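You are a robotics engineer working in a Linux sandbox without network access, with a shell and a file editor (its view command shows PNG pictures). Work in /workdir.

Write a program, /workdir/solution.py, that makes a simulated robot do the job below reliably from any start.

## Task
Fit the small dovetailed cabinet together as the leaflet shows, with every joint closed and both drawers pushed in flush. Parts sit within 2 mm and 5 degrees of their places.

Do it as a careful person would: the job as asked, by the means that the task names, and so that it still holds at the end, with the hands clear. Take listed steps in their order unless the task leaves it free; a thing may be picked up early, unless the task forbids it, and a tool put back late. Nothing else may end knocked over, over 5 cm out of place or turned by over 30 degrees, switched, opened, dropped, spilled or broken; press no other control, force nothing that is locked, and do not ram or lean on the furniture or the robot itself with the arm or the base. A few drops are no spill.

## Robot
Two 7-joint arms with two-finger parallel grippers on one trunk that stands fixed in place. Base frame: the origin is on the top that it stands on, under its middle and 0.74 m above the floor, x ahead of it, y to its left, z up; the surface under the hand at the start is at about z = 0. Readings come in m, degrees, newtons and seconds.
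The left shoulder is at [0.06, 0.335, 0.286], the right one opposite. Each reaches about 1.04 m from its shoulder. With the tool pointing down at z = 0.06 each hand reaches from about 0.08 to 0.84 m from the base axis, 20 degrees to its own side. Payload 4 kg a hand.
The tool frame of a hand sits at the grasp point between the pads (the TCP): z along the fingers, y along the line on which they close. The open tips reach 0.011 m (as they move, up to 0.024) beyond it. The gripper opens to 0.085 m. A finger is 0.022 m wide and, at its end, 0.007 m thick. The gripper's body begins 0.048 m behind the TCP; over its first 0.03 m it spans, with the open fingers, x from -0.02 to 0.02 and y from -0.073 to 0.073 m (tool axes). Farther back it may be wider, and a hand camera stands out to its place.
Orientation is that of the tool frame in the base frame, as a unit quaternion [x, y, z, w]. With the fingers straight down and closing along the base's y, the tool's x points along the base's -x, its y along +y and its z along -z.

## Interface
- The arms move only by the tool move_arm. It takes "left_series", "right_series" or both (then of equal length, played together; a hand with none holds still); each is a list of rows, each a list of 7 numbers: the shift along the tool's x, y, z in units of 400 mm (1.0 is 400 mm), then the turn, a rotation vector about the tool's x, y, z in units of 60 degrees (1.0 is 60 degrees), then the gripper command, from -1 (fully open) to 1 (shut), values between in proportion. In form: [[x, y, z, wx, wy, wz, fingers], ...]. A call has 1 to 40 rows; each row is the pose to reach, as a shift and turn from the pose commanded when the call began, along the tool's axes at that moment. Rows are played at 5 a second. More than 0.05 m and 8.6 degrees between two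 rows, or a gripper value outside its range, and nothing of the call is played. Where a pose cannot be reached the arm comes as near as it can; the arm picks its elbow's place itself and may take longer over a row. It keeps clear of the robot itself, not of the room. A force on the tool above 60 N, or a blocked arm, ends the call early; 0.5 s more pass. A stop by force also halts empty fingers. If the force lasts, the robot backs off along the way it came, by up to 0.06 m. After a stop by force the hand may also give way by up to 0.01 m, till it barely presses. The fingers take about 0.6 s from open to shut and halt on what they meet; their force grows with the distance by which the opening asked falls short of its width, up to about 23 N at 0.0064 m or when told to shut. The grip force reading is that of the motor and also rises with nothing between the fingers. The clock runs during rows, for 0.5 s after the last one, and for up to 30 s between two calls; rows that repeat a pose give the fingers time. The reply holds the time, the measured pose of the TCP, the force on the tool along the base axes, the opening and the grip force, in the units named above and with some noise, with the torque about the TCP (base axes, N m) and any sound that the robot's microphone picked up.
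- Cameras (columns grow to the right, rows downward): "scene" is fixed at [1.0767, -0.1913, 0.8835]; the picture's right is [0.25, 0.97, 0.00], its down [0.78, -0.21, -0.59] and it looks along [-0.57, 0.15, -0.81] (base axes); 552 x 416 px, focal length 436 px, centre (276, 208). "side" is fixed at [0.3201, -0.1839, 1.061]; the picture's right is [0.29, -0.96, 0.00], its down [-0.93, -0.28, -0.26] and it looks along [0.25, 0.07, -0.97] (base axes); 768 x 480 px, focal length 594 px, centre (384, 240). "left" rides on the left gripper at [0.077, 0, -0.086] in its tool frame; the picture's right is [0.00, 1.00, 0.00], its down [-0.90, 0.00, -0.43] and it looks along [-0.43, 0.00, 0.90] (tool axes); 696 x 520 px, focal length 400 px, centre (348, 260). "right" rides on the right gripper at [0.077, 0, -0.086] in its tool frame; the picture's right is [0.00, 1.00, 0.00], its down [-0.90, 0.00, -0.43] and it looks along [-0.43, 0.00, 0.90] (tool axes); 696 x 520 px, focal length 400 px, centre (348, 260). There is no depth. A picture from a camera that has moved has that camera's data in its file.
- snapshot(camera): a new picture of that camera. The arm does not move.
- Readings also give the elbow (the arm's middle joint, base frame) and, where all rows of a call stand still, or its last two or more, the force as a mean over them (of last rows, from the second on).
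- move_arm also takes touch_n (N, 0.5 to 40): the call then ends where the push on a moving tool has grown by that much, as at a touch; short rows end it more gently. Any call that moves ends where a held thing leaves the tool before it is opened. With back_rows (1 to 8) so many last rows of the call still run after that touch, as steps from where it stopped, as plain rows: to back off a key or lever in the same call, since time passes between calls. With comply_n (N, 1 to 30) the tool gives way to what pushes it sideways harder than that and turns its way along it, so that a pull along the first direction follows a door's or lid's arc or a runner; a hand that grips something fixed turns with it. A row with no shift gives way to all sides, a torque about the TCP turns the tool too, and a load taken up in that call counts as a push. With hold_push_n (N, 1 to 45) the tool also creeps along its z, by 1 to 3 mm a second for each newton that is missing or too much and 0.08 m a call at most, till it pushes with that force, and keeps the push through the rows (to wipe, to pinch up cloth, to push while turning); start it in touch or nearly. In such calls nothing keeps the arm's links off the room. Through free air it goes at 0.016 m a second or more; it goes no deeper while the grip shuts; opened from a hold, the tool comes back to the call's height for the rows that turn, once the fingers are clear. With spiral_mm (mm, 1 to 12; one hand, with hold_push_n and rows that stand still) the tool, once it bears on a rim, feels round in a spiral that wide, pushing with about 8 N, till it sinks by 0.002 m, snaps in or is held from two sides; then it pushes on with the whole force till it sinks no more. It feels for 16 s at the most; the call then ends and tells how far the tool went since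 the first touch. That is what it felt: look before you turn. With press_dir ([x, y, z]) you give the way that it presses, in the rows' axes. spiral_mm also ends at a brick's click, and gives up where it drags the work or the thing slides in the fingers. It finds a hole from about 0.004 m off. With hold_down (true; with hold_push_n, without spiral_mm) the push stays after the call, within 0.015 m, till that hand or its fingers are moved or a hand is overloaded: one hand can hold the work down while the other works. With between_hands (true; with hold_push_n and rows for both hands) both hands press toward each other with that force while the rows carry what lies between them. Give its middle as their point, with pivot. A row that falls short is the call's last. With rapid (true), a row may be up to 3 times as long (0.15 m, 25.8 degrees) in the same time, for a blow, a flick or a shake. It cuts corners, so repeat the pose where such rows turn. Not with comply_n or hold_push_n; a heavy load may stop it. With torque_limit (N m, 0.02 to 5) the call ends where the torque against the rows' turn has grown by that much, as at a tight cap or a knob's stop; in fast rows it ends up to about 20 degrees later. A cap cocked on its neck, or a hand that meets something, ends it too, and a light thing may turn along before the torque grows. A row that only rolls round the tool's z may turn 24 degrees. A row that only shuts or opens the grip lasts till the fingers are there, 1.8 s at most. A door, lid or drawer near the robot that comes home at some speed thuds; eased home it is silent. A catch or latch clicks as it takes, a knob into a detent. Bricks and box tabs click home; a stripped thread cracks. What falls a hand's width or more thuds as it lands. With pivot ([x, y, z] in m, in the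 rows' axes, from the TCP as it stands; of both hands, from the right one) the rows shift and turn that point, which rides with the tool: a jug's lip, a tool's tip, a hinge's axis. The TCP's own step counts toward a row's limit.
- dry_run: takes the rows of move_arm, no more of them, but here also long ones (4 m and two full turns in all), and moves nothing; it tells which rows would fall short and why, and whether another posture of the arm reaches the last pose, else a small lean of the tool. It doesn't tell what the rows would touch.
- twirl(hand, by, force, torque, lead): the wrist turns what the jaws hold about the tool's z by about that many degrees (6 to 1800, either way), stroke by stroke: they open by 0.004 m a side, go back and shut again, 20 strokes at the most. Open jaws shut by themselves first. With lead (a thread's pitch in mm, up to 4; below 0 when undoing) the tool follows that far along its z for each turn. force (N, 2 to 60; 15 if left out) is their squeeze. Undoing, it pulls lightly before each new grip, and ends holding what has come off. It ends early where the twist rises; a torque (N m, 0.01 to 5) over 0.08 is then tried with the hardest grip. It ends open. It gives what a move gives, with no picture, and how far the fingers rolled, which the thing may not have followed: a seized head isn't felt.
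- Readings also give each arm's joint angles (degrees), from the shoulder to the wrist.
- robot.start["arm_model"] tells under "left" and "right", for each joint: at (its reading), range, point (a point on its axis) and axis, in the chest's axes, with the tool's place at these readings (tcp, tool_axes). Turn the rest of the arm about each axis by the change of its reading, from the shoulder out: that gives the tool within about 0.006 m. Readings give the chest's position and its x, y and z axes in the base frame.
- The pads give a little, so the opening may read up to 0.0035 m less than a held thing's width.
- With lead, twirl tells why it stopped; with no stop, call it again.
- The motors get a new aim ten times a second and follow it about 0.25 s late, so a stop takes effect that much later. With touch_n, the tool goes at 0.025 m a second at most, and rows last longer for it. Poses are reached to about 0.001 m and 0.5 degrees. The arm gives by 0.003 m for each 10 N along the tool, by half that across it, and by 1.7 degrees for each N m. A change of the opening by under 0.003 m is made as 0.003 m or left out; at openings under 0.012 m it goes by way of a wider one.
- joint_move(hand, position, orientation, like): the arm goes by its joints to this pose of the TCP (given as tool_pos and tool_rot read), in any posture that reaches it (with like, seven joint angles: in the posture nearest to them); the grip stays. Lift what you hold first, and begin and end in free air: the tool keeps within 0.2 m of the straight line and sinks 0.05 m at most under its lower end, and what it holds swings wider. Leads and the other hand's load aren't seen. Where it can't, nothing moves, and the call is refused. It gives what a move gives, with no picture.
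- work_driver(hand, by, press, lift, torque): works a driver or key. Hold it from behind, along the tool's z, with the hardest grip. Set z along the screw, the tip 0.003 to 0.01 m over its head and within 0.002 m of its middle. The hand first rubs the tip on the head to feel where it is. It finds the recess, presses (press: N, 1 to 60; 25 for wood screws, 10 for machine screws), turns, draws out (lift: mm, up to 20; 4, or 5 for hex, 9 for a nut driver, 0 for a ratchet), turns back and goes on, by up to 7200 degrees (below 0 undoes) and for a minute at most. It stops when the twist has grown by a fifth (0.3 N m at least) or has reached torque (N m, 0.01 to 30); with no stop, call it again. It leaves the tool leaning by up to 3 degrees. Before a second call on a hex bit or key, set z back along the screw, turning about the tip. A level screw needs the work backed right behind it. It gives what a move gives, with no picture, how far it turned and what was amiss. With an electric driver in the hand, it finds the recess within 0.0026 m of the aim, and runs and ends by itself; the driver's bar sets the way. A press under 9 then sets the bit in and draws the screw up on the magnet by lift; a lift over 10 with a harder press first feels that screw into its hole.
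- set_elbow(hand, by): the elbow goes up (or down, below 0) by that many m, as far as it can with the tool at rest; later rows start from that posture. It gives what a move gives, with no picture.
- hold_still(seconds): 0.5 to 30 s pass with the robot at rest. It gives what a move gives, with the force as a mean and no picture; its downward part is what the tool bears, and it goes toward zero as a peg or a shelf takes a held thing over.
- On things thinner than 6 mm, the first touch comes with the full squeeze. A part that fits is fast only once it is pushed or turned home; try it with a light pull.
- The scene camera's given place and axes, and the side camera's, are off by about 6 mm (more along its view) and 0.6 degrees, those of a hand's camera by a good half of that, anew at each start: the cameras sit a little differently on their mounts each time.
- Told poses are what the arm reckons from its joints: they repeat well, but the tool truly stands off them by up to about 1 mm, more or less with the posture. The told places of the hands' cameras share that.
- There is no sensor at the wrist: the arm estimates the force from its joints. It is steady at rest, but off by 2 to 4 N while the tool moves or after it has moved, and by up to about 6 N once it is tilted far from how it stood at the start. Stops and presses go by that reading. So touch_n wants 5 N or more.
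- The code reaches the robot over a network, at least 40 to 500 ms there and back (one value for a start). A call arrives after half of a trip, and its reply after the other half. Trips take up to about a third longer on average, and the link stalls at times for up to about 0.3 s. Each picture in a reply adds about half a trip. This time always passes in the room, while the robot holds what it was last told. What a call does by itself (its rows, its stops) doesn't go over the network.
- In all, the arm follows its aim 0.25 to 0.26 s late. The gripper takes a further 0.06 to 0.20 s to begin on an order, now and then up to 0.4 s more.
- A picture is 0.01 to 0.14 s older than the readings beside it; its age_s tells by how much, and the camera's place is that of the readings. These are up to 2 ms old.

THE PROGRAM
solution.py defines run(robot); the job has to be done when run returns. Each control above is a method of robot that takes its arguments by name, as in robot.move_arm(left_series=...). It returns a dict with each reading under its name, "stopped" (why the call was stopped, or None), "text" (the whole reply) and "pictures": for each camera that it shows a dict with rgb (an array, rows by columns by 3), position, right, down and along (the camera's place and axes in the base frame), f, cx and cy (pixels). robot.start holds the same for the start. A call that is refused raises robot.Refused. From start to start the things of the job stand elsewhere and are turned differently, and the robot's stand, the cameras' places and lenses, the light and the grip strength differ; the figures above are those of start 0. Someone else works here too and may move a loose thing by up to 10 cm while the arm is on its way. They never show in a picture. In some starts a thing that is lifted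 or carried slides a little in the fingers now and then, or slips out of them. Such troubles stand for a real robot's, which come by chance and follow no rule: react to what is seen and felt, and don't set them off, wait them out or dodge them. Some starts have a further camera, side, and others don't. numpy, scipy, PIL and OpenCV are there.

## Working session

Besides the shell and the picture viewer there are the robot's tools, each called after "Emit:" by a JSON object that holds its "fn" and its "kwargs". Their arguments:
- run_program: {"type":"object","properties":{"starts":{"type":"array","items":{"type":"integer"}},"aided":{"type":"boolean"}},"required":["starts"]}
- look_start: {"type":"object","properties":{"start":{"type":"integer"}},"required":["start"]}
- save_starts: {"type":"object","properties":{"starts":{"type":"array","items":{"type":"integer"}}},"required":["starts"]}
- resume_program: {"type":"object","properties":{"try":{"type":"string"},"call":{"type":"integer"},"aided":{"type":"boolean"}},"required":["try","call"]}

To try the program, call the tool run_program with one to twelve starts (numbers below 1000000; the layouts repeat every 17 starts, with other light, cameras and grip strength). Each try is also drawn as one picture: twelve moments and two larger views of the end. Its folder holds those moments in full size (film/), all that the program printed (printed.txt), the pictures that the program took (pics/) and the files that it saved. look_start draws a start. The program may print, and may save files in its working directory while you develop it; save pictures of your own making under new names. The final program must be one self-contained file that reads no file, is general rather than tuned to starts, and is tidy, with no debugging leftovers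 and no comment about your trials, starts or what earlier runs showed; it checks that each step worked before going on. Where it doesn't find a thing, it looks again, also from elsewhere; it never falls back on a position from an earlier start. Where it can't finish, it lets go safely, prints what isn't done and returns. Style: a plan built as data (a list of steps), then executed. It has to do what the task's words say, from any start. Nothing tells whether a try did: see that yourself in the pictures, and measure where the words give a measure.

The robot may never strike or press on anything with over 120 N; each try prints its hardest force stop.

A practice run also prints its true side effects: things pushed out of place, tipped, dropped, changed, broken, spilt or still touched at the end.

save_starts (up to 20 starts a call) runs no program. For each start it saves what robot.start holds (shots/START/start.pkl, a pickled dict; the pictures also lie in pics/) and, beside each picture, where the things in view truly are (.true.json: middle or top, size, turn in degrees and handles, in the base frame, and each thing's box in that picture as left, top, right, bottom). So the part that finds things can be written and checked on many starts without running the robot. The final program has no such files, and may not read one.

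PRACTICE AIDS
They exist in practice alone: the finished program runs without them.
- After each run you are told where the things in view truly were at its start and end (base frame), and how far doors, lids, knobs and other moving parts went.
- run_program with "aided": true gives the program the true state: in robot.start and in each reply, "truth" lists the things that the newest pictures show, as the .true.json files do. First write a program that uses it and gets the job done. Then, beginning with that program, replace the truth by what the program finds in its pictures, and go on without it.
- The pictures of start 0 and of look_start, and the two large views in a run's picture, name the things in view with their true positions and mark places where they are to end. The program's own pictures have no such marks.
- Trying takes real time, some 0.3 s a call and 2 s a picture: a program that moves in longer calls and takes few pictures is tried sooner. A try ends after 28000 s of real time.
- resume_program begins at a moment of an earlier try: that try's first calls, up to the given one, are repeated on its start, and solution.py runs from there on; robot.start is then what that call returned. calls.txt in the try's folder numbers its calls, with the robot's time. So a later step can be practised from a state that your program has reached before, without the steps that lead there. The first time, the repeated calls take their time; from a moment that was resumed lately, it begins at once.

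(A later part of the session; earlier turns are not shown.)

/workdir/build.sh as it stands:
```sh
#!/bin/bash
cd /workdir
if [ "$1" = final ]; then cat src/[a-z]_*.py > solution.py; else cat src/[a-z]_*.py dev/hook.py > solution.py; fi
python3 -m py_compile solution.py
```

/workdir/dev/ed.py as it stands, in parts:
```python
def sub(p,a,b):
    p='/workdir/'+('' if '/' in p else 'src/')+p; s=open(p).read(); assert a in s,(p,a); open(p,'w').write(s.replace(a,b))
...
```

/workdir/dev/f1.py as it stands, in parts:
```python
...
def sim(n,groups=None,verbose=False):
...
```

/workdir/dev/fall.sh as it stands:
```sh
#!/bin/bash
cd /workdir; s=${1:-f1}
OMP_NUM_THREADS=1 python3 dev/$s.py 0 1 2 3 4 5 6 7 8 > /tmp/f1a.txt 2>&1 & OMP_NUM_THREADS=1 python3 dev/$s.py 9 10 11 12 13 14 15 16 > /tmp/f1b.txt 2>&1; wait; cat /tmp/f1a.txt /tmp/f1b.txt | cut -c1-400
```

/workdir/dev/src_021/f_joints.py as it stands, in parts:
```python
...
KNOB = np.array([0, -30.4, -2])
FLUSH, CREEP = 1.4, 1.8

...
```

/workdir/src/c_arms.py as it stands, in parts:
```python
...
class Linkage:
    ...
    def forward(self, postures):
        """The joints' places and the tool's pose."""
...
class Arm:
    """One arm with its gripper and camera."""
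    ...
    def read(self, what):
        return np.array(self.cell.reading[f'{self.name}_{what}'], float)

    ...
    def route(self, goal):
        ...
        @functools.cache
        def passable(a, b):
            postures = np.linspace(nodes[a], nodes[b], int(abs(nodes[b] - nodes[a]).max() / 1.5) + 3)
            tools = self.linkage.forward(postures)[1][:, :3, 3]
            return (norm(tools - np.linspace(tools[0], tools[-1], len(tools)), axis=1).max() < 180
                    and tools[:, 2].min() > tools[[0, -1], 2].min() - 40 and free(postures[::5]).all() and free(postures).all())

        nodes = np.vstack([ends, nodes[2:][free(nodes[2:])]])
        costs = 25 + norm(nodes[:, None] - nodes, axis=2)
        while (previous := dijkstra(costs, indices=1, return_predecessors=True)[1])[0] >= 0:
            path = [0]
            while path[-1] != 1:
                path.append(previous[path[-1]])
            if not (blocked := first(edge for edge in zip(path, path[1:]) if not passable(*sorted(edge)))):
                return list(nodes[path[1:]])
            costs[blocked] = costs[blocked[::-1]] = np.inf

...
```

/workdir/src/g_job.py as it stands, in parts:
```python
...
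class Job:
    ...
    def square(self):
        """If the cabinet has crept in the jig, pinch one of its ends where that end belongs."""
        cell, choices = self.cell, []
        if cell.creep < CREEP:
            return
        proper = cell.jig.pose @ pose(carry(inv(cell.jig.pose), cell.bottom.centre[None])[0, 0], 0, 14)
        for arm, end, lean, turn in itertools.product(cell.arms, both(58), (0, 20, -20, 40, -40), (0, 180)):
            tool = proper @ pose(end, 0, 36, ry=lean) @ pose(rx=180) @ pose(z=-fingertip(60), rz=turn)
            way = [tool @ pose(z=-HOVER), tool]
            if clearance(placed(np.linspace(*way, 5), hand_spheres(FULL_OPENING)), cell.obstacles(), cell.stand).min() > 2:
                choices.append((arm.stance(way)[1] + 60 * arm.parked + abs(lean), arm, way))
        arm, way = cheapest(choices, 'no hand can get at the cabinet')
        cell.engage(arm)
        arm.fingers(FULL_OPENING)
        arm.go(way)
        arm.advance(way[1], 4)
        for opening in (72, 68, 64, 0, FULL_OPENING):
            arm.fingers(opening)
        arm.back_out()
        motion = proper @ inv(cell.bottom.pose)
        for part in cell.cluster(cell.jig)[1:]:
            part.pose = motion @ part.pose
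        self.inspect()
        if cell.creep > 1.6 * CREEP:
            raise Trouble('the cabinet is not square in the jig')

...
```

```bash
cd /workdir && cat > dev/f6.py <<'EOF'
import sys
argv=sys.argv[1:]; sys.argv=['x']
exec(open('/workdir/dev/f1.py').read())
_route=Arm.route
def route(a,goal):
    r=_route(a,goal)
    if r and a.held:
        z=a.linkage.forward(np.array(r))[1][:,2,3].max(); d=abs(np.diff([a.posture]+r,axis=0)).max(1).sum()
        if z>230 or d>200: P('    ',a.held.kind,a.name,'z %.0f way %.0f'%(z,d))
    return r
Arm.route=route
for n in argv: sim(int(n))
EOF
dev/fall.sh f6 | grep -v "^[0-9]" > /tmp/before.txt; python3 - <<'EOF'
exec(open('/workdir/dev/ed.py').read())
sub('c_arms.py',"        costs = 25 + norm(nodes[:, None] - nodes, axis=2)\n","        heights = self.linkage.forward(nodes)[1][:, 2, 3] * bool(self.held)\n        costs = 25 + norm(nodes[:, None] - nodes, axis=2) + 0.5 * (heights - 150).clip(0, None)\n")
sub('f_joints.py',"FLUSH, CREEP = 1.4, 1.8","FLUSH, CREEP = 1.4, 1.3")
sub('g_job.py',"1.6 * CREEP","2 * CREEP")
EOF
dev/fall.sh f6 > /tmp/after.txt; cat /tmp/before.txt; echo; cut -c1-150 /tmp/after.txt
```

```text
     drawer left z 464 way 122
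     top left z 152 way 223
     drawer left z 244 way 124
     drawer right z 261 way 79
     drawer right z 233 way 75
     drawer right z 485 way 130
     drawer right z 275 way 60
     drawer right z 313 way 193
     drawer right z 299 way 207
     drawer left z 262 way 101
     drawer right z 473 way 121

0 side:r29 side:r38 back:r21 W divi:r32 W top:l55 hand:l58 draw:r83 draw:r88 202 18s []
1 side:r47 side:r76 back:r40 W divi:r33 W top:l71 hand:l49 draw:l57 draw:l105 210 21s []
2 side:r41 side:r41 back:r25 W divi:r27 W top:r54 hand:r55 draw:r65 draw:l86 204 11s []
3 side:r41 side:r33 back:r25 W divi:r27 W top:l78 hand:r74 draw:r61 draw:r59 204 11s []
4 side:r34 side:r35 back:r26 W divi:r27 W top:r42 hand:r88 W draw:l56 draw:l67 204 12s []
     top left z 152 way 223
5 side:r35 side:r78 W back:r28 W divi:r31 W top:l57 hand:l63 draw:l78 draw:l75 216 16s []
6 side:r34 side:r43 back:r30 W divi:r31 W top:l47 hand:l54 draw:l67 draw:r79 205 10s []
7 side:r38 side:r53 back:r35 W divi:l41 W top:r42 hand:r53 draw:r47 draw:r79 199 9s []
8 side:r31 side:r39 back:r22 W divi:r32 W RAKE:r84 [ 782. -107.   23.] top:r45 hand:r47 draw:r53 draw:r81 208 48s []
9 side:r31 side:r41 back:r34 W divi:r28 W top:r54 hand:r44 draw:r58 draw:r65 198 8s []
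10 side:r41 side:r41 back:r25 W divi:r27 W top:r65 hand:r61 draw:r58 draw:l87 203 11s []
11 side:r34 side:r43 back:r30 W divi:r31 W top:r43 hand:r42 draw:r83 draw:r25 PUT draw:r51 219 34s []
     drawer right z 197 way 203
     drawer right z 171 way 213
12 side:r31 side:r39 back:r22 W divi:r32 W top:r38 hand:r43 draw:r89 draw:r130 211 36s []
13 side:r31 side:r44 back:r35 W divi:r35 W top:l57 hand:l59 draw:l61 draw:l92 197 12s []
14 side:r48 side:r47 back:r30 W divi:r30 W top:l81 hand:l44 draw:l69 draw:l79 205 9s []
15 side:r45 side:r48 back:r30 W divi:r30 W top:r46 hand:r47 draw:r60 draw:r67 204 8s []
16 side:r31 side:r41 back:r34 W divi:r28 W top:r50 hand:r77 PUT hand:r98 draw:l93 draw:l67 221 28s []
```

```bash
cd /workdir && ./build.sh && rm -rf dev/src_021 && cp -r src dev/src_023
```

```text
(no output)
```

Emit:
{"fn": "run_program", "kwargs": {"starts": [125,126,127,128,129,130,132,133,134,137]}}

```text
start 125: the program ran to its end; ended at 655 s after 303 calls; force stops 0; side effects: none; picture: runs/023_start125/film.png
truly, at the start (base frame, m): cabinet top middle [0.352, -0.079, 0.005], turned -160.0 degrees; cabinet side middle [0.215, 0.355, 0.036], turned 90.0 degrees; small drawer middle [0.085, -0.183, 0.02], turned -138.0 degrees; cabinet side middle [0.215, 0.245, 0.036], turned -90.0 degrees; small drawer middle [0.201, -0.214, 0.02], turned -178.0 degrees; divider middle [0.215, 0.3, 0.029], turned -90.0 degrees; back panel middle [0.367, 0.3, 0.028], turned -90.0 degrees; cabinet handle middle [0.177, 0.019, 0.015], turned -22.0 degrees; leaflet middle [0.581, 0.094, 0.133], turned -88.0 degrees; cabinet bottom middle [0.295, 0.07, 0.014], turned -90.0 degrees
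truly, at the end (base frame, m): cabinet top middle [0.295, 0.07, 0.064], turned -90.0 degrees; cabinet side middle [0.295, 0.135, 0.039], turned 90.0 degrees; small drawer middle [0.282, 0.038, 0.039], turned -90.0 degrees; cabinet side middle [0.295, 0.005, 0.039], turned -90.0 degrees; small drawer middle [0.283, 0.102, 0.039], turned -90.0 degrees; divider middle [0.289, 0.07, 0.039], turned -90.0 degrees; back panel middle [0.317, 0.07, 0.039], turned -90.0 degrees; cabinet handle middle [0.295, 0.07, 0.077], turned -90.0 degrees
real 1035 cpu 68 ['The cabinet is together.']

start 126: the program ran to its end; ended at 656 s after 336 calls; force stops 0; side effects: none; picture: runs/023_start126/film.png
truly, at the start (base frame, m): cabinet top middle [0.206, -0.044, 0.005], turned -151.0 degrees; cabinet side middle [0.755, 0.035, 0.036], turned 0.0 degrees; small drawer middle [0.29, -0.16, 0.02], turned -71.0 degrees; cabinet side middle [0.645, 0.035, 0.036], turned -180.0 degrees; small drawer middle [0.223, 0.136, 0.02], turned -152.0 degrees; divider middle [0.7, 0.035, 0.029], turned -180.0 degrees; back panel middle [0.7, -0.117, 0.028], turned -180.0 degrees; cabinet handle middle [0.631, 0.107, 0.015], turned 171.0 degrees; leaflet middle [0.59, -0.329, 0.133], turned -179.0 degrees; cabinet bottom middle [0.47, -0.045, 0.014], turned -180.0 degrees
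truly, at the end (base frame, m): cabinet top middle [0.47, -0.045, 0.064], turned 180.0 degrees; cabinet side middle [0.535, -0.045, 0.039], turned 0.0 degrees; small drawer middle [0.502, -0.033, 0.039], turned 180.0 degrees; cabinet side middle [0.405, -0.045, 0.039], turned -180.0 degrees; small drawer middle [0.437, -0.033, 0.039], turned -180.0 degrees; divider middle [0.47, -0.04, 0.039], turned 180.0 degrees; back panel middle [0.47, -0.067, 0.039], turned 180.0 degrees; cabinet handle middle [0.47, -0.045, 0.077], turned 180.0 degrees
real 1052 cpu 100 ['Trouble: the drawer slipped out of the right hand.', 'The cabinet is together.']

start 127: the program ran to its end; ended at 747 s after 365 calls; force stops 0; side effects: none; picture: runs/023_start127/film.png
truly, at the start (base frame, m): cabinet top middle [0.936, -0.066, 0.005], turned -99.0 degrees; cabinet side middle [0.295, -0.085, 0.036], turned 180.0 degrees; small drawer middle [0.551, 0.087, 0.02], turned 11.0 degrees; cabinet side middle [0.405, -0.085, 0.036], turned 0.0 degrees; small drawer middle [0.718, 0.022, 0.02], turned 77.0 degrees; divider middle [0.35, -0.085, 0.029], turned 0.0 degrees; back panel middle [0.35, 0.067, 0.028], turned 0.0 degrees; cabinet handle middle [0.451, -0.097, 0.015], turned -70.0 degrees; leaflet middle [0.691, 0.285, 0.133], turned -12.0 degrees; cabinet bottom middle [0.58, -0.005, 0.014], turned 0.0 degrees
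truly, at the end (base frame, m): cabinet top middle [0.581, -0.005, 0.064], turned 0.0 degrees; cabinet side middle [0.515, -0.004, 0.039], turned 179.0 degrees; small drawer middle [0.613, -0.017, 0.039], turned 0.0 degrees; cabinet side middle [0.646, -0.005, 0.039], turned -1.0 degrees; small drawer middle [0.548, -0.016, 0.039], turned -1.0 degrees; divider middle [0.58, -0.01, 0.039], turned -1.0 degrees; back panel middle [0.581, 0.017, 0.039], turned 0.0 degrees; cabinet handle middle [0.581, -0.005, 0.077], turned 0.0 degrees
real 1198 cpu 151 ['Trouble: the handle is not where it was seen.', 'The cabinet is together.']

start 128: the program ran to its end; ended at 558 s after 298 calls; force stops 0; side effects: none; picture: runs/023_start128/film.png
truly, at the start (base frame, m): cabinet top middle [0.236, -0.146, 0.005], turned -162.0 degrees; cabinet side middle [0.265, 0.355, 0.036], turned 90.0 degrees; small drawer middle [0.197, -0.012, 0.02], turned -25.0 degrees; cabinet side middle [0.265, 0.245, 0.036], turned -90.0 degrees; small drawer middle [0.461, 0.019, 0.02], turned 80.0 degrees; divider middle [0.265, 0.3, 0.029], turned -90.0 degrees; back panel middle [0.417, 0.3, 0.028], turned -90.0 degrees; cabinet handle middle [0.47, 0.166, 0.015], turned -173.0 degrees; cabinet bottom middle [0.345, 0.07, 0.014], turned -90.0 degrees; leaflet middle [0.658, 0.045, 0.133], turned -93.0 degrees
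truly, at the end (base frame, m): cabinet top middle [0.346, 0.071, 0.064], turned -90.0 degrees; cabinet side middle [0.346, 0.136, 0.039], turned 90.0 degrees; small drawer middle [0.334, 0.038, 0.039], turned -90.0 degrees; cabinet side middle [0.345, 0.005, 0.039], turned -90.0 degrees; small drawer middle [0.333, 0.103, 0.039], turned -90.0 degrees; divider middle [0.34, 0.07, 0.039], turned -90.0 degrees; back panel middle [0.367, 0.071, 0.039], turned -90.0 degrees; cabinet handle middle [0.346, 0.071, 0.077], turned -91.0 degrees
real 909 cpu 74 ['The cabinet is together.']

start 129: the program ran to its end; ended at 695 s after 336 calls; force stops 0; side effects: none; picture: runs/023_start129/film.png
truly, at the start (base frame, m): cabinet top middle [0.392, -0.115, 0.005], turned 85.0 degrees; cabinet side middle [0.215, 0.255, 0.036], turned 90.0 degrees; small drawer middle [0.305, -0.245, 0.02], turned 146.0 degrees; cabinet side middle [0.215, 0.145, 0.036], turned -90.0 degrees; small drawer middle [0.183, -0.261, 0.02], turned 114.0 degrees; divider middle [0.215, 0.2, 0.029], turned -90.0 degrees; back panel middle [0.367, 0.2, 0.028], turned -90.0 degrees; cabinet handle middle [0.163, -0.091, 0.015], turned 151.0 degrees; leaflet middle [0.601, -0.054, 0.133], turned -91.0 degrees; cabinet bottom middle [0.295, -0.03, 0.014], turned -90.0 degrees
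truly, at the end (base frame, m): cabinet top middle [0.295, -0.031, 0.064], turned -90.0 degrees; cabinet side middle [0.295, 0.035, 0.039], turned 90.0 degrees; small drawer middle [0.283, -0.063, 0.039], turned -90.0 degrees; cabinet side middle [0.295, -0.096, 0.039], turned -90.0 degrees; small drawer middle [0.282, 0.002, 0.039], turned -90.0 degrees; divider middle [0.289, -0.031, 0.039], turned -90.0 degrees; back panel middle [0.317, -0.031, 0.039], turned -90.0 degrees; cabinet handle middle [0.295, -0.031, 0.077], turned 90.0 degrees
real 1119 cpu 78 ['The cabinet is together.']

start 130: the program ran to its end; ended at 878 s after 416 calls; force stops 0; side effects: none; picture: runs/023_start130/film.png
truly, at the start (base frame, m): cabinet top middle [0.343, -0.21, 0.005], turned -169.0 degrees; cabinet side middle [0.215, 0.355, 0.036], turned 90.0 degrees; small drawer middle [0.123, 0.009, 0.02], turned -26.0 degrees; cabinet side middle [0.215, 0.245, 0.036], turned -90.0 degrees; small drawer middle [0.192, -0.099, 0.02], turned -54.0 degrees; divider middle [0.215, 0.3, 0.029], turned -90.0 degrees; back panel middle [0.367, 0.3, 0.028], turned -90.0 degrees; cabinet handle middle [0.427, 0.115, 0.015], turned -56.0 degrees; leaflet middle [0.63, 0.16, 0.133], turned -89.0 degrees; cabinet bottom middle [0.295, 0.07, 0.014], turned -90.0 degrees
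truly, at the end (base frame, m): cabinet top middle [0.295, 0.07, 0.064], turned -91.0 degrees; cabinet side middle [0.296, 0.135, 0.039], turned 89.0 degrees; small drawer middle [0.283, 0.102, 0.039], turned -90.0 degrees; cabinet side middle [0.294, 0.005, 0.039], turned -91.0 degrees; small drawer middle [0.283, 0.038, 0.039], turned -90.0 degrees; divider middle [0.29, 0.07, 0.039], turned -91.0 degrees; back panel middle [0.317, 0.07, 0.039], turned -91.0 degrees; cabinet handle middle [0.295, 0.071, 0.077], turned -91.0 degrees
real 1352 cpu 188 ['Trouble: the top slipped out of the left hand.', 'Trouble: the drawer slipped out of the left hand.', 'Trouble: the drawer is not where it was seen.', 'Trouble: the drawer slipped out of the left hand.', 'The cabinet is together.']

start 132: the program ran to its end; ended at 709 s after 357 calls; force stops 0; side effects: none; picture: runs/023_start132/film.png
truly, at the start (base frame, m): cabinet top middle [0.131, 0.063, 0.005], turned -75.0 degrees; cabinet side middle [0.215, 0.405, 0.036], turned 90.0 degrees; small drawer middle [0.402, 0.122, 0.02], turned 67.0 degrees; cabinet side middle [0.215, 0.295, 0.036], turned -90.0 degrees; small drawer middle [0.231, -0.208, 0.02], turned 8.0 degrees; divider middle [0.215, 0.35, 0.029], turned -90.0 degrees; back panel middle [0.367, 0.35, 0.028], turned -90.0 degrees; cabinet handle middle [0.268, 0.399, 0.015], turned 96.0 degrees; leaflet middle [0.579, 0.035, 0.133], turned -91.0 degrees; cabinet bottom middle [0.295, 0.12, 0.014], turned -90.0 degrees
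truly, at the end (base frame, m): cabinet top middle [0.294, 0.121, 0.064], turned -90.0 degrees; cabinet side middle [0.294, 0.186, 0.039], turned 90.0 degrees; small drawer middle [0.281, 0.152, 0.039], turned -89.0 degrees; cabinet side middle [0.295, 0.055, 0.039], turned -90.0 degrees; small drawer middle [0.283, 0.088, 0.039], turned -90.0 degrees; divider middle [0.288, 0.12, 0.039], turned -90.0 degrees; back panel middle [0.316, 0.121, 0.039], turned -90.0 degrees; cabinet handle middle [0.294, 0.121, 0.077], turned 90.0 degrees
real 1120 cpu 108 ['Trouble: the drawer slipped out of the left hand.', 'The cabinet is together.']

start 133: the program ran to its end; ended at 913 s after 535 calls; force stops 0; side effects: none; picture: runs/023_start133/film.png
truly, at the start (base frame, m): cabinet top middle [0.118, -0.128, 0.005], turned -119.0 degrees; cabinet side middle [0.165, 0.255, 0.036], turned 90.0 degrees; small drawer middle [0.338, -0.22, 0.02], turned 99.0 degrees; cabinet side middle [0.165, 0.145, 0.036], turned -90.0 degrees; small drawer middle [0.184, -0.267, 0.02], turned -96.0 degrees; divider middle [0.165, 0.2, 0.029], turned -90.0 degrees; back panel middle [0.317, 0.2, 0.028], turned -90.0 degrees; cabinet handle middle [0.087, -0.095, 0.015], turned -113.0 degrees; leaflet middle [0.546, -0.076, 0.133], turned -98.0 degrees; cabinet bottom middle [0.245, -0.03, 0.014], turned -90.0 degrees
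truly, at the end (base frame, m): cabinet top middle [0.245, -0.03, 0.064], turned -90.0 degrees; cabinet side middle [0.246, 0.035, 0.039], turned 89.0 degrees; small drawer middle [0.233, 0.002, 0.039], turned -90.0 degrees; cabinet side middle [0.244, -0.095, 0.039], turned -90.0 degrees; small drawer middle [0.233, -0.062, 0.039], turned -91.0 degrees; divider middle [0.24, -0.03, 0.039], turned -91.0 degrees; back panel middle [0.267, -0.03, 0.039], turned -91.0 degrees; cabinet handle middle [0.245, -0.03, 0.077], turned -90.0 degrees
real 1670 cpu 165 ['Trouble: the top does not go in.', 'Trouble: the drawer is not where it was seen.', 'The cabinet is together.']

start 134: the program ran to its end; ended at 879 s after 590 calls; force stops 0; side effects: none; picture: runs/023_start134/film.png
truly, at the start (base frame, m): cabinet top middle [0.341, -0.29, 0.005], turned -176.0 degrees; cabinet side middle [0.165, 0.255, 0.036], turned 90.0 degrees; small drawer middle [0.345, 0.053, 0.02], turned 99.0 degrees; cabinet side middle [0.165, 0.145, 0.036], turned -90.0 degrees; small drawer middle [0.111, 0.049, 0.02], turned 96.0 degrees; divider middle [0.165, 0.2, 0.029], turned -90.0 degrees; back panel middle [0.317, 0.2, 0.028], turned -90.0 degrees; cabinet handle middle [0.394, 0.161, 0.015], turned -85.0 degrees; leaflet middle [0.562, 0.002, 0.133], turned -87.0 degrees; cabinet bottom middle [0.245, -0.03, 0.014], turned -90.0 degrees
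truly, at the end (base frame, m): cabinet top middle [0.244, -0.03, 0.064], turned -91.0 degrees; cabinet side middle [0.245, 0.036, 0.039], turned 89.0 degrees; small drawer middle [0.232, -0.061, 0.039], turned -90.0 degrees; cabinet side middle [0.244, -0.095, 0.039], turned -91.0 degrees; small drawer middle [0.234, 0.002, 0.039], turned -90.0 degrees; divider middle [0.239, -0.03, 0.039], turned -91.0 degrees; back panel middle [0.266, -0.03, 0.039], turned -90.0 degrees; cabinet handle middle [0.245, -0.03, 0.077], turned -90.0 degrees
real 1639 cpu 154 ['Trouble: the top does not go in.', 'Trouble: the drawer is not where it was seen.', 'The cabinet is together.']

start 137: the program ran to its end; ended at 581 s after 302 calls; force stops 0; side effects: none; picture: runs/023_start137/film.png
truly, at the start (base frame, m): cabinet top middle [0.015, -0.149, 0.005], turned -123.0 degrees; cabinet side middle [0.115, 0.255, 0.036], turned 90.0 degrees; small drawer middle [0.384, -0.295, 0.02], turned 138.0 degrees; cabinet side middle [0.115, 0.145, 0.036], turned -90.0 degrees; small drawer middle [0.186, -0.167, 0.02], turned 70.0 degrees; divider middle [0.115, 0.2, 0.029], turned -90.0 degrees; back panel middle [0.267, 0.2, 0.028], turned -90.0 degrees; cabinet handle middle [0.222, 0.09, 0.015], turned -165.0 degrees; leaflet middle [0.499, 0.002, 0.133], turned -97.0 degrees; cabinet bottom middle [0.195, -0.03, 0.014], turned -90.0 degrees
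truly, at the end (base frame, m): cabinet top middle [0.196, -0.031, 0.064], turned -90.0 degrees; cabinet side middle [0.196, 0.035, 0.039], turned 90.0 degrees; small drawer middle [0.183, 0.002, 0.039], turned -90.0 degrees; cabinet side middle [0.196, -0.095, 0.039], turned -90.0 degrees; small drawer middle [0.183, -0.063, 0.039], turned -90.0 degrees; divider middle [0.191, -0.03, 0.039], turned -90.0 degrees; back panel middle [0.217, -0.03, 0.039], turned -90.0 degrees; cabinet handle middle [0.196, -0.031, 0.077], turned 91.0 degrees
real 965 cpu 84 ['The cabinet is together.']
```

```bash
cd /workdir; ls; wc -l src/*; cat dev/s1.sh; dev/s1.sh 023_start133 | head -150
```

```text
__pycache__
build.sh
dev
mont.py
pics
runs
shots
solution.py
src
start0
tab.py
   361 src/a_shapes.py
   417 src/b_vision.py
   398 src/c_arms.py
   272 src/d_cell.py
   161 src/e_grasps.py
   197 src/f_joints.py
   397 src/g_job.py
  2203 total
#!/bin/bash
# compact story of a try
grep -v "^  #\|hunt\|LENS\|CWD\|^     measure" /workdir/runs/$1/log.txt | sed 's/array//g; s/  */ /g' | cut -c1-${2:-150}
===== find_jig 
===== find_leaflet 
===== find_parts 
FOUND [('jig', [246.0, -31.0, -1.0], -90), ('leaflet', [546.0, -76.0, 7.0], -98), ('wide rack', [165.0, 200.0, -0.0], -90), ('long rack', [318.0, 199.
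===== fit ('side',)
ORIENT side {0: np.float32(3.0462954), 1: np.float32(0.056910813), 2: np.float32(0.06151572), 3: np.float32(0.21989495)}
ORIENT side {0: np.float32(2.5793233), 1: np.float32(0.31988233), 2: np.float32(0.3742901), 3: np.float32(0.07625632)}
PICK side right cost 46 w 60 open 80 lean 0 grip [ 0. 0. 26.] at [165. 144. 36.] 
 observe rel [65.9 1.11 51.8 0.04 0.05 0.05] grip [ 0.11 -0.01 26.18] jig [244.7 -30.47 0.05 -0.07 -0.06 -90.09] grade 0.80 0.84 
 observe rel [65.41 -0.11 37.82 -0. 0.01 0.01] grip [ 0.09 -0.03 26.18] jig [244.55 -30.37 0.14 -0.1 -0.07 -90.04] grade 0.85 0.80 
 observe rel [65.06 -0.2 31.07 0.01 0.05 0.02] grip [ 0.1 -0.03 26.18] jig [244.72 -30.6 0.18 -0.09 -0.08 -90.04] grade 0.86 0.81 
 lag 0.2
 observe rel [65.18 -0.06 25.24 0.04 0.07 0.23] grip [ 0.09 -0.02 26.18] jig [244.54 -30.44 0.25 -0.1 -0.08 -90.03] grade 0.86 0.83 
 lag 0.4
SEATED side [0.19 0.08 0.4 0.1 0.01 0.28] [24.8 28.3]
===== fit ('side',)
PICK side right cost 52 w 60 open 80 lean 10 grip [-4. 0. 27.] at [165. 255. 36.] 
 observe rel [-65.55 -0.25 54.05 0.06 0.05 0.05] grip [-3.61 0.05 27.99] jig [244.6 -30.65 0.02 -0.09 -0.04 -90.01] grade 0.81 0.84 
 observe rel [-64.75 -0.49 38.03 0.05 0. 0.16] grip [-3.61 0.05 27.99] jig [244.72 -30.68 0.25 -0.09 -0.01 -90.04] grade 0.83 0.81 
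 observe rel [-65.01 0.21 30.89 0.07 0.03 0.11] grip [-3.61 0.05 27.99] jig [244.46 -30.77 0.45 -0.13 -0.06 -90.06] grade 0.84 0.81 
 lag 0.0
 observe rel [-65.35 0.15 25.25 0.06 -0.04 0.05] grip [-3.61 0.04 27.98] jig [244.89 -30.57 0.14 -0.08 -0.02 -90.03] grade 0.83 0.83 
 lag 0.4
SEATED side [-0.07 0.23 0.1 0.07 -0. 0.14] [23.8 27.7]
===== fit ('back panel',)
PICK back panel right cost 31 w 4 open 24 lean 0 grip [-0. -0. 22.] at [318. 199. 28.] 
WITNESS True
 observe rel [ 0.12 22.52 82.55 0.15 0.01 0.03] grip [ 0.35 0.03 21.23] jig [244.6 -30.64 -0.06 0.01 -0.12 -90.01] grade 0.81 0.87 W
 observe rel [ 0.25 21.84 67.87 0.1 -0.04 0.02] grip [ 0.41 0.05 20.89] jig [244.57 -30.83 0.35 0.07 -0.14 -90.08] grade 0.82 0.88 W
 observe rel [ 0.28 22.13 61.53 0.22 -0.05 -0.06] grip [ 0.38 0.02 21.02] jig [244.48 -30.45 0.47 0. -0.06 -90.05] grade 0.79 0.88 W
 lag 0.2
 observe rel [ 0.27 22.22 56.21 0.22 -0.07 -0.07] grip [ 0.37 0.01 21.05] jig [244.56 -30.55 0.33 0.04 -0.03 -90.11] grade 0.80 0.87 W
 lag 0.5
 observe rel [ 0.61 22.24 25.64 0.02 -0.24 0.02] grip [ 0.41 0.01 20.38] jig [244.67 -30.41 0.42 0.18 -0.15 -90.07] grade 0.64 0.86 W
 lag 1.1
SEATED back panel [-0.46 0.23 0.85 -0.02 -0.59 0.01] [4.5 5.6]
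===== fit ('divider',)
PICK divider right cost 31 w 8 open 28 lean 0 grip [ 0. -0. 25.] at [165. 199. 29.] 
WITNESS True
 observe rel [ 0.18 -5.89 74.01 -0.63 0.07 0.04] grip [ 0.06 0.01 24.02] jig [245.49 -29.91 0.31 0.16 -0.16 -89.93] grade 0.78 0.87 W
 observe rel [-0.21 -5.96 31.15 0.68 0.11 0.05] grip [ 0.22 0.03 24. ] jig [245.13 -30.43 0.88 0.1 -0.11 -90.06] grade 0.71 0.85 W
 observe rel [ 0.16 -5.68 24.63 0.14 0.12 0.05] grip [ 0.24 0.05 24.05] jig [244.97 -30.07 0.7 0.12 -0.13 -90.02] grade 0.73 0.84 W
 lag 0.3
SEATED divider [-0.35 -0.12 0.53 -0.14 0.34 0.14] [8.5 9.2]
===== inspect 
INSPECT [('jig', ([ 9.3, 11.8])), ('bottom', ([10.2, 13.6])), ('side', ([23.5, 25.5])), ('side', ([23.3, 25.4])), ('divider', ([6.3, 7.6])), ('back pa
SEATED side [ 0.08 0.01 0.19 0.08 -0.06 -0.02] [23.5 25.7]
SEATED side [-0.24 0.49 -0.15 0.2 0.1 -0.03] [21.2 23.3]
SEATED divider [-0.32 0.05 0.63 0.44 -0.11 -0.2 ] [6.3 7.3]
SEATED back panel [-0.26 -0.96 0.55 0.37 0.02 0. ] [2.4 3.9]
===== fit ('top',)
ORIENT top {1: np.float32(1.0365295), 2: np.float32(0.20748377)}
PICK top left cost 95 w 60 open 80 lean 0 grip [-48. 0. 15.] at [ 117. -128. 6.] 
 observe rel [-0.58 -0.46 78.38 0.29 0.12 -0.67] grip [-48.44 -0.29 15.07] jig [245.04 -30.99 0.13 0.23 -0.07 -90.13] grade 0.82 0.81 
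 observe rel [-0.45 0.03 62.72 0.38 0.12 -0.08] grip [-48.43 -0.27 15.08] jig [244.95 -31.13 0.21 0.15 0.06 -90.11] grade 0.84 0.79 
 observe rel [ 0.15 -0.2 55.69 -0.14 0.1 0.05] grip [-48.41 -0.27 15.08] jig [245.02 -31.14 0.07 0.15 0.01 -90.12] grade 0.84 0.83 
 lag 0.1
 observe rel [ 0.92 -0.01 51.97 -0.25 -0.31 -0. ] grip [-48.44 -0.28 15.08] jig [245.07 -31.28 -0.02 0.2 -0. -90.11] grade 0.80 0.83 
 lag 2.7
 observe rel [ 0.58 -0. 62.6 -0.12 0.1 0.03] grip [-48.43 -0.27 15.08] jig [245.09 -31.26 0.12 0.17 0. -90.1 ] grade 0.85 0.83 
 observe rel [ 0.23 -0.27 55.4 -0.08 0.13 -0.01] grip [-48.41 -0.27 15.07] jig [244.94 -31.22 -0.01 0.12 0.02 -90.1 ] grade 0.82 0.81 
 lag -0.2
 observe rel [ 0.88 -0.03 51.94 -0.19 -0.35 0.08] grip [-48.43 -0.27 15.07] jig [244.86 -31.02 0.01 0.18 -0. -90.13] grade 0.81 0.83 
 lag 2.7
WITNESS True
 observe rel [ 0.26 -0.2 62.66 -0. -0.03 0.02] grip [-48.44 -0.3 14.97] jig [244.97 -31.14 0.16 0.15 0.03 -90.13] grade 0.83 0.80 W
 observe rel [ 0.7 -0.09 55.76 -0.07 0.05 0.13] grip [-48.45 -0.26 15.07] jig [245. -31.1 0.21 0.11 0. -90.09] grade 0.81 0.80 W
 lag 0.1
 observe rel [ 1.31 0.07 51.93 -0.14 -0.48 0.14] grip [-48.46 -0.28 15. ] jig [245.19 -31.02 0.12 0.19 0.03 -90.13] grade 0.74 0.77 W
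 lag 2.8
 observe rel [ 1.05 0.05 62.77 0.05 -0.13 0.03] grip [-48.47 -0.25 15. ] jig [245.11 -31.14 0.2 0.11 0.08 -90.14] grade 0.78 0.79 W
 observe rel [-0.31 -0.16 55.91 0.03 0.11 0.23] grip [-48.49 -0.24 15. ] jig [244.98 -31.49 -0.07 -0.09 -0.12 -90.13] grade 0.82 0.79 W
 lag 0.3
 observe rel [ 0.74 -0.01 51.91 -0.18 -0.42 0.03] grip [-48.45 -0.24 15.04] jig [245.17 -31.02 0.32 0.16 0.03 -90.08] grade 0.76 0.80 W
 lag 2.7
 observe rel [-0.08 0.25 62.53 0.07 -0.19 0. ] grip [-48.46 -0.25 14.89] jig [245.19 -31.06 0.21 0.09 0.05 -90.13] grade 0.81 0.80 W
 observe rel [ 0.44 0.13 55.77 -0.14 -0.16 0.11] grip [-48.5 -0.21 15.05] jig [245.01 -31.35 0.16 0.16 0.08 -90.1 ] grade 0.81 0.80 W
 lag 0.2
 observe rel [ 1.06 0.26 52.01 0.12 -0.31 0.11] grip [-48.48 -0.23 15.03] jig [245. -31.15 -0.06 0.16 0.05 -90.12] grade 0.75 0.78 W
 lag 2.6
 observe rel [ 0.73 0.3 62.52 0.08 0.25 -0.02] grip [-48.5 -0.21 15.02] jig [244.91 -31.15 0.01 0.09 0.04 -90.09] grade 0.81 0.79 W
 observe rel [ 0. -0.08 55.56 -0.15 0.09 0.17] grip [-48.49 -0.2 14.98] jig [245.24 -31.08 0.02 0.31 0.02 -90.13] grade 0.81 0.78 W
 lag -0.1
 observe rel [ 1.26 0.15 51.99 0.21 -0.09 -0.05] grip [-48.48 -0.22 15.02] jig [245.12 -31.06 0.28 0.16 0.02 -90.07] grade 0.75 0.78 W
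 lag 2.4
 observe rel [ 0.96 -0.5 62.73 0.26 -0.15 -0.19] grip [-48.48 -0.22 15.01] jig [245.03 -31.33 0.19 0.13 0.11 -90.1 ] grade 0.82 0.79 W
 observe rel [ 1.83 0.22 58.96 0.12 -0.8 -0.14] grip [-48.52 -0.2 14.88] jig [245.18 -31.3 0.05 0.1 0.03 -90.15] grade 0.83 0.79 W
 lag 4.2
 observe rel [ 1.24 0.19 62.8 0.2 -0.05 -0.13] grip [-48.45 -0.21 14.79] jig [244.98 -31.14 0.18 0.15 0.07 -90.1 ] grade 0.82 0.79 W
 observe rel [-0.12 -0.13 55.75 0.09 0.08 -0.07] grip [-48.44 -0.18 14.82] jig [245.11 -31.24 0.17 0.08 0.03 -90.1 ] grade 0.81 0.80 W
 lag 0.1
 observe rel [-0.51 0.11 52.16 -0.05 -0.33 -0.09] grip [-48.11 -0.18 14.61] jig [244.8 -30.99 0.06 0.14 -0. -90.09] grade 0.74 0.79 W
 lag 2.8
 observe rel [-0.21 0.24 62.9 0.23 -0.04 -0.19] grip [-48.44 -0.19 14.78] jig [244.78 -31.31 0.05 0.07 0.08 -90.13] grade 0.81 0.78 W
 observe rel [ 2.05 -0.44 59.05 0.15 -1.01 -0.5 ] grip [-48.45 -0.17 14.77] jig [245.1 -30.91 0.16 0.32 0.25 -90.13] grade 0.80 0.81 W
 lag 4.6
 observe rel [ 2.09 -0.36 63.13 0.23 -0.68 -0.53] grip [-48.45 -0.18 14.79] jig [244.86 -31.16 0.11 0.11 0.05 -90.09] grade 0.83 0.79 W
 observe rel [ 0.1 0.19 56.26 0.2 -0.74 -0.29] grip [-48.42 -0.17 14.76] jig [245. -31.04 0.06 0.14 0.06 -90.11] grade 0.82 0.80 W
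 lag 1.5
 observe rel [ 1.01 0.07 52.05 0.03 -1. -0.36] grip [-48.5 -0.16 14.9 ] jig [245.22 -31.04 0.05 0.12 0.12 -90.05] grade 0.77 0.78 W
 lag 3.5
 observe rel [ 0.39 0.04 63.33 0.18 -0.64 -0.31] grip [-48.48 -0.16 14.87] jig [244.85 -31.46 0.08 0.11 0.05 -90.07] grade 0.79 0.79 W
 observe rel [ 3.2 0.09 59.15 0.06 -0.99 -0.23] grip [-48.49 -0.14 14.92] jig [245.05 -31.06 -0.32 0.34 0.23 -90.12] grade 0.83 0.81 W
 lag 4.6
 observe rel [ 3.35 0.16 63.11 0.2 -0.66 -0.25] grip [-48.48 -0.16 14.87] jig [245.12 -31.31 0.05 0.16 0.05 -90.1 ] grade 0.84 0.79 W
 observe rel [-0.08 0.47 55.9 0.07 -0.72 -0.17] grip [-48.41 -0.17 14.76] jig [244.83 -31.08 -0.05 0.08 0.08 -90.16] grade 0.81 0.80 W
 lag 1.0
 observe rel [ 0.54 0.35 52.06 0.07 -0.96 -0.24] grip [-48.39 -0.15 14.84] jig [245.01 -30.95 0.18 0.1 0.19 -90.09] grade 0.78 0.80 W
 lag 3.5
 observe rel [ 0.24 0.43 62.92 0.24 -0.61 -0.24] grip [-48.49 -0.17 14.85] jig [244.89 -31.52 0.07 0.04 0.02 -90.09] grade 0.82 0.79 W
 observe rel [ 1.63 0.12 58.31 0.57 -1.31 -0.36] grip [-48.52 0.02 15.69] jig [245.36 -30.96 -0.51 0.32 1.15 -89.8 ] grade 0.87 0.80 W
 lag 4.4
 observe rel [ 1.22 0.94 63.18 0.23 -0.75 -0.15] grip [-48.46 -0.17 14.76] jig [244.94 -31.2 -0.09 0.14 0.01 -90.08] grade 0.83 0.80 W
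 observe rel [ 1.7 0.19 58.44 0.22 -1.54 -0.17] grip [-48.43 -0.17 14.7 ] jig [244.98 -31.27 -0.21 0.2 0.1 -90.15] grade 0.81 0.80 W
 lag 4.6
 observe rel [ 1.27 0.03 63.56 0.3 -0.89 -0.18] grip [-48.42 -0.19 14.62] jig [244.93 -31.1 0.07 0.15 0.03 -90.12] grade 0.79 0.81 W
 observe rel [ 3.6 0.25 59.23 0.12 -0.93 -0.12] grip [-48.49 -0.15 14.8 ] jig [245. -31.48 0.1 0.24 0.17 -90.14] grade 0.83 0.79 W
 lag 4.6
 observe rel [ 3.71 0.37 62.98 0.26 -0.84 -0.09] grip [-48.43 -0.18 14.7 ] jig [244.87 -31.36 0.12 0.13 0.01 -90.14] grade 0.82 0.81 W
 observe rel [-0.14 0.29 56.39 0.19 -0.68 -0.02] grip [-48.49 -0.13 14.86] jig [245.02 -31.12 -0.1 0.01 -0.05 -90.12] grade 0.78 0.81 W
 lag 1.5
 observe rel [-0.76 0.15 51.92 0.07 -0.65 -0.22] grip [-47.87 -0.3 14.22] jig [244.73 -31.31 0.77 -0.27 -0.34 -90.2 ] grade 0.71 0.80 W
 lag 3.0
Trouble: the top does not go in.
===== recover 
REFOUND top [245.55 -32.87 73.12 -0.93 0.52 90.51] True
INSPECT [('jig', ([11.1, 14.7])), ('bottom', ([12.6, 15.4])), ('side', ([14.4, 18.4])), ('side', ([6.8, 7.7])), ('divider', ([3.7, 4.6])), ('back pane
SEATED side [-0.27 -0.08 0.04 -0.2 -0.77 -0.04] [15. 17.6]
SEATED side [-0.02 0.37 -0.05 -0.12 0.16 0.43] [7.4 8.2]
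SEATED divider [-0.03 0.45 0.08 -0.41 0.14 -0.09] [3.8 4.6]
SEATED back panel [-0.24 -0.27 -0. -0. -0. 0.11] [0. 0.5]
===== fit ('top',)
ORIENT top {0: np.float32(5.6689715), 3: np.float32(0.922817)}
PICK top left cost 47 w 60 open 80 lean 0 grip [ 0. -0. 16.] at [245. -33. 73.] 
 observe rel [ 0. -0.48 77.74 0.8 0.23 -1.19] grip [-0.25 0.02 16.1 ] jig [245.24 -31.12 0.23 0.08 0.01 -89.92] grade 0.84 0.86 
 observe rel [ 0.22 0.22 62.35 0.04 0.08 -0.2 ] grip [-0.23 0.02 16.09] jig [245.02 -31.12 0.44 0.14 0.02 -90.03] grade 0.85 0.84 
 observe rel [ 0. 0.27 56.25 0.05 -0.15 0.1 ] grip [-0.22 0.02 16.08] jig [245.34 -31. -0.37 0.3 0.25 -89.96] grade 0.84 0.72 
 lag 0.7
 observe rel [ 0.41 0.23 49.58 -0.16 0.5 0.15] grip [-0.24 0. 16.08] jig [245.3 -31.27 0.4 -0.26 -0.43 -89.87] grade 0.81 0.84 
 lag 0.5
SEATED top [ 0.03 -0.02 -0.14 0.23 0.17 0.16] [24.1 29.9]
===== fit ('handle',)
PICK handle left cost 42 w 72 open 85 lean 0 grip [ 0. -0. 16.] at [ 87. -96. 15.] 
 observe rel [-0.12 0.26 86.29 -0.39 0.1 0.18] grip [ 0.25 0.06 15.79] jig [245.11 -31.36 0.46 0.12 -0.34 -90.24] grade 0.71 0.81 
 observe rel [-0.49 -0.15 71.97 0.08 0.1 0.15] grip [ 0.23 0.04 15.79] jig [245.17 -31.36 0.26 0.06 -0.2 -90.06] grade 0.79 0.80 
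 observe rel [-0.5 -0.01 66.45 0.16 -0.02 0.19] grip [ 0.22 0.05 15.76] jig [245.1 -31.43 0.29 0.28 -0.18 -90.03] grade 0.73 0.80 
 lag 0.2
 observe rel [-0.32 -0.05 62.46 0.12 -0.09 0.15] grip [ 0.31 0.04 15.82] jig [245.13 -31.42 0.2 0.32 -0.27 -90. ] grade 0.71 0.86 
 lag 0.2
SEATED handle [ 0.3 0.38 0.45 0.56 -0. -0.02] [8.5 9.9]
```

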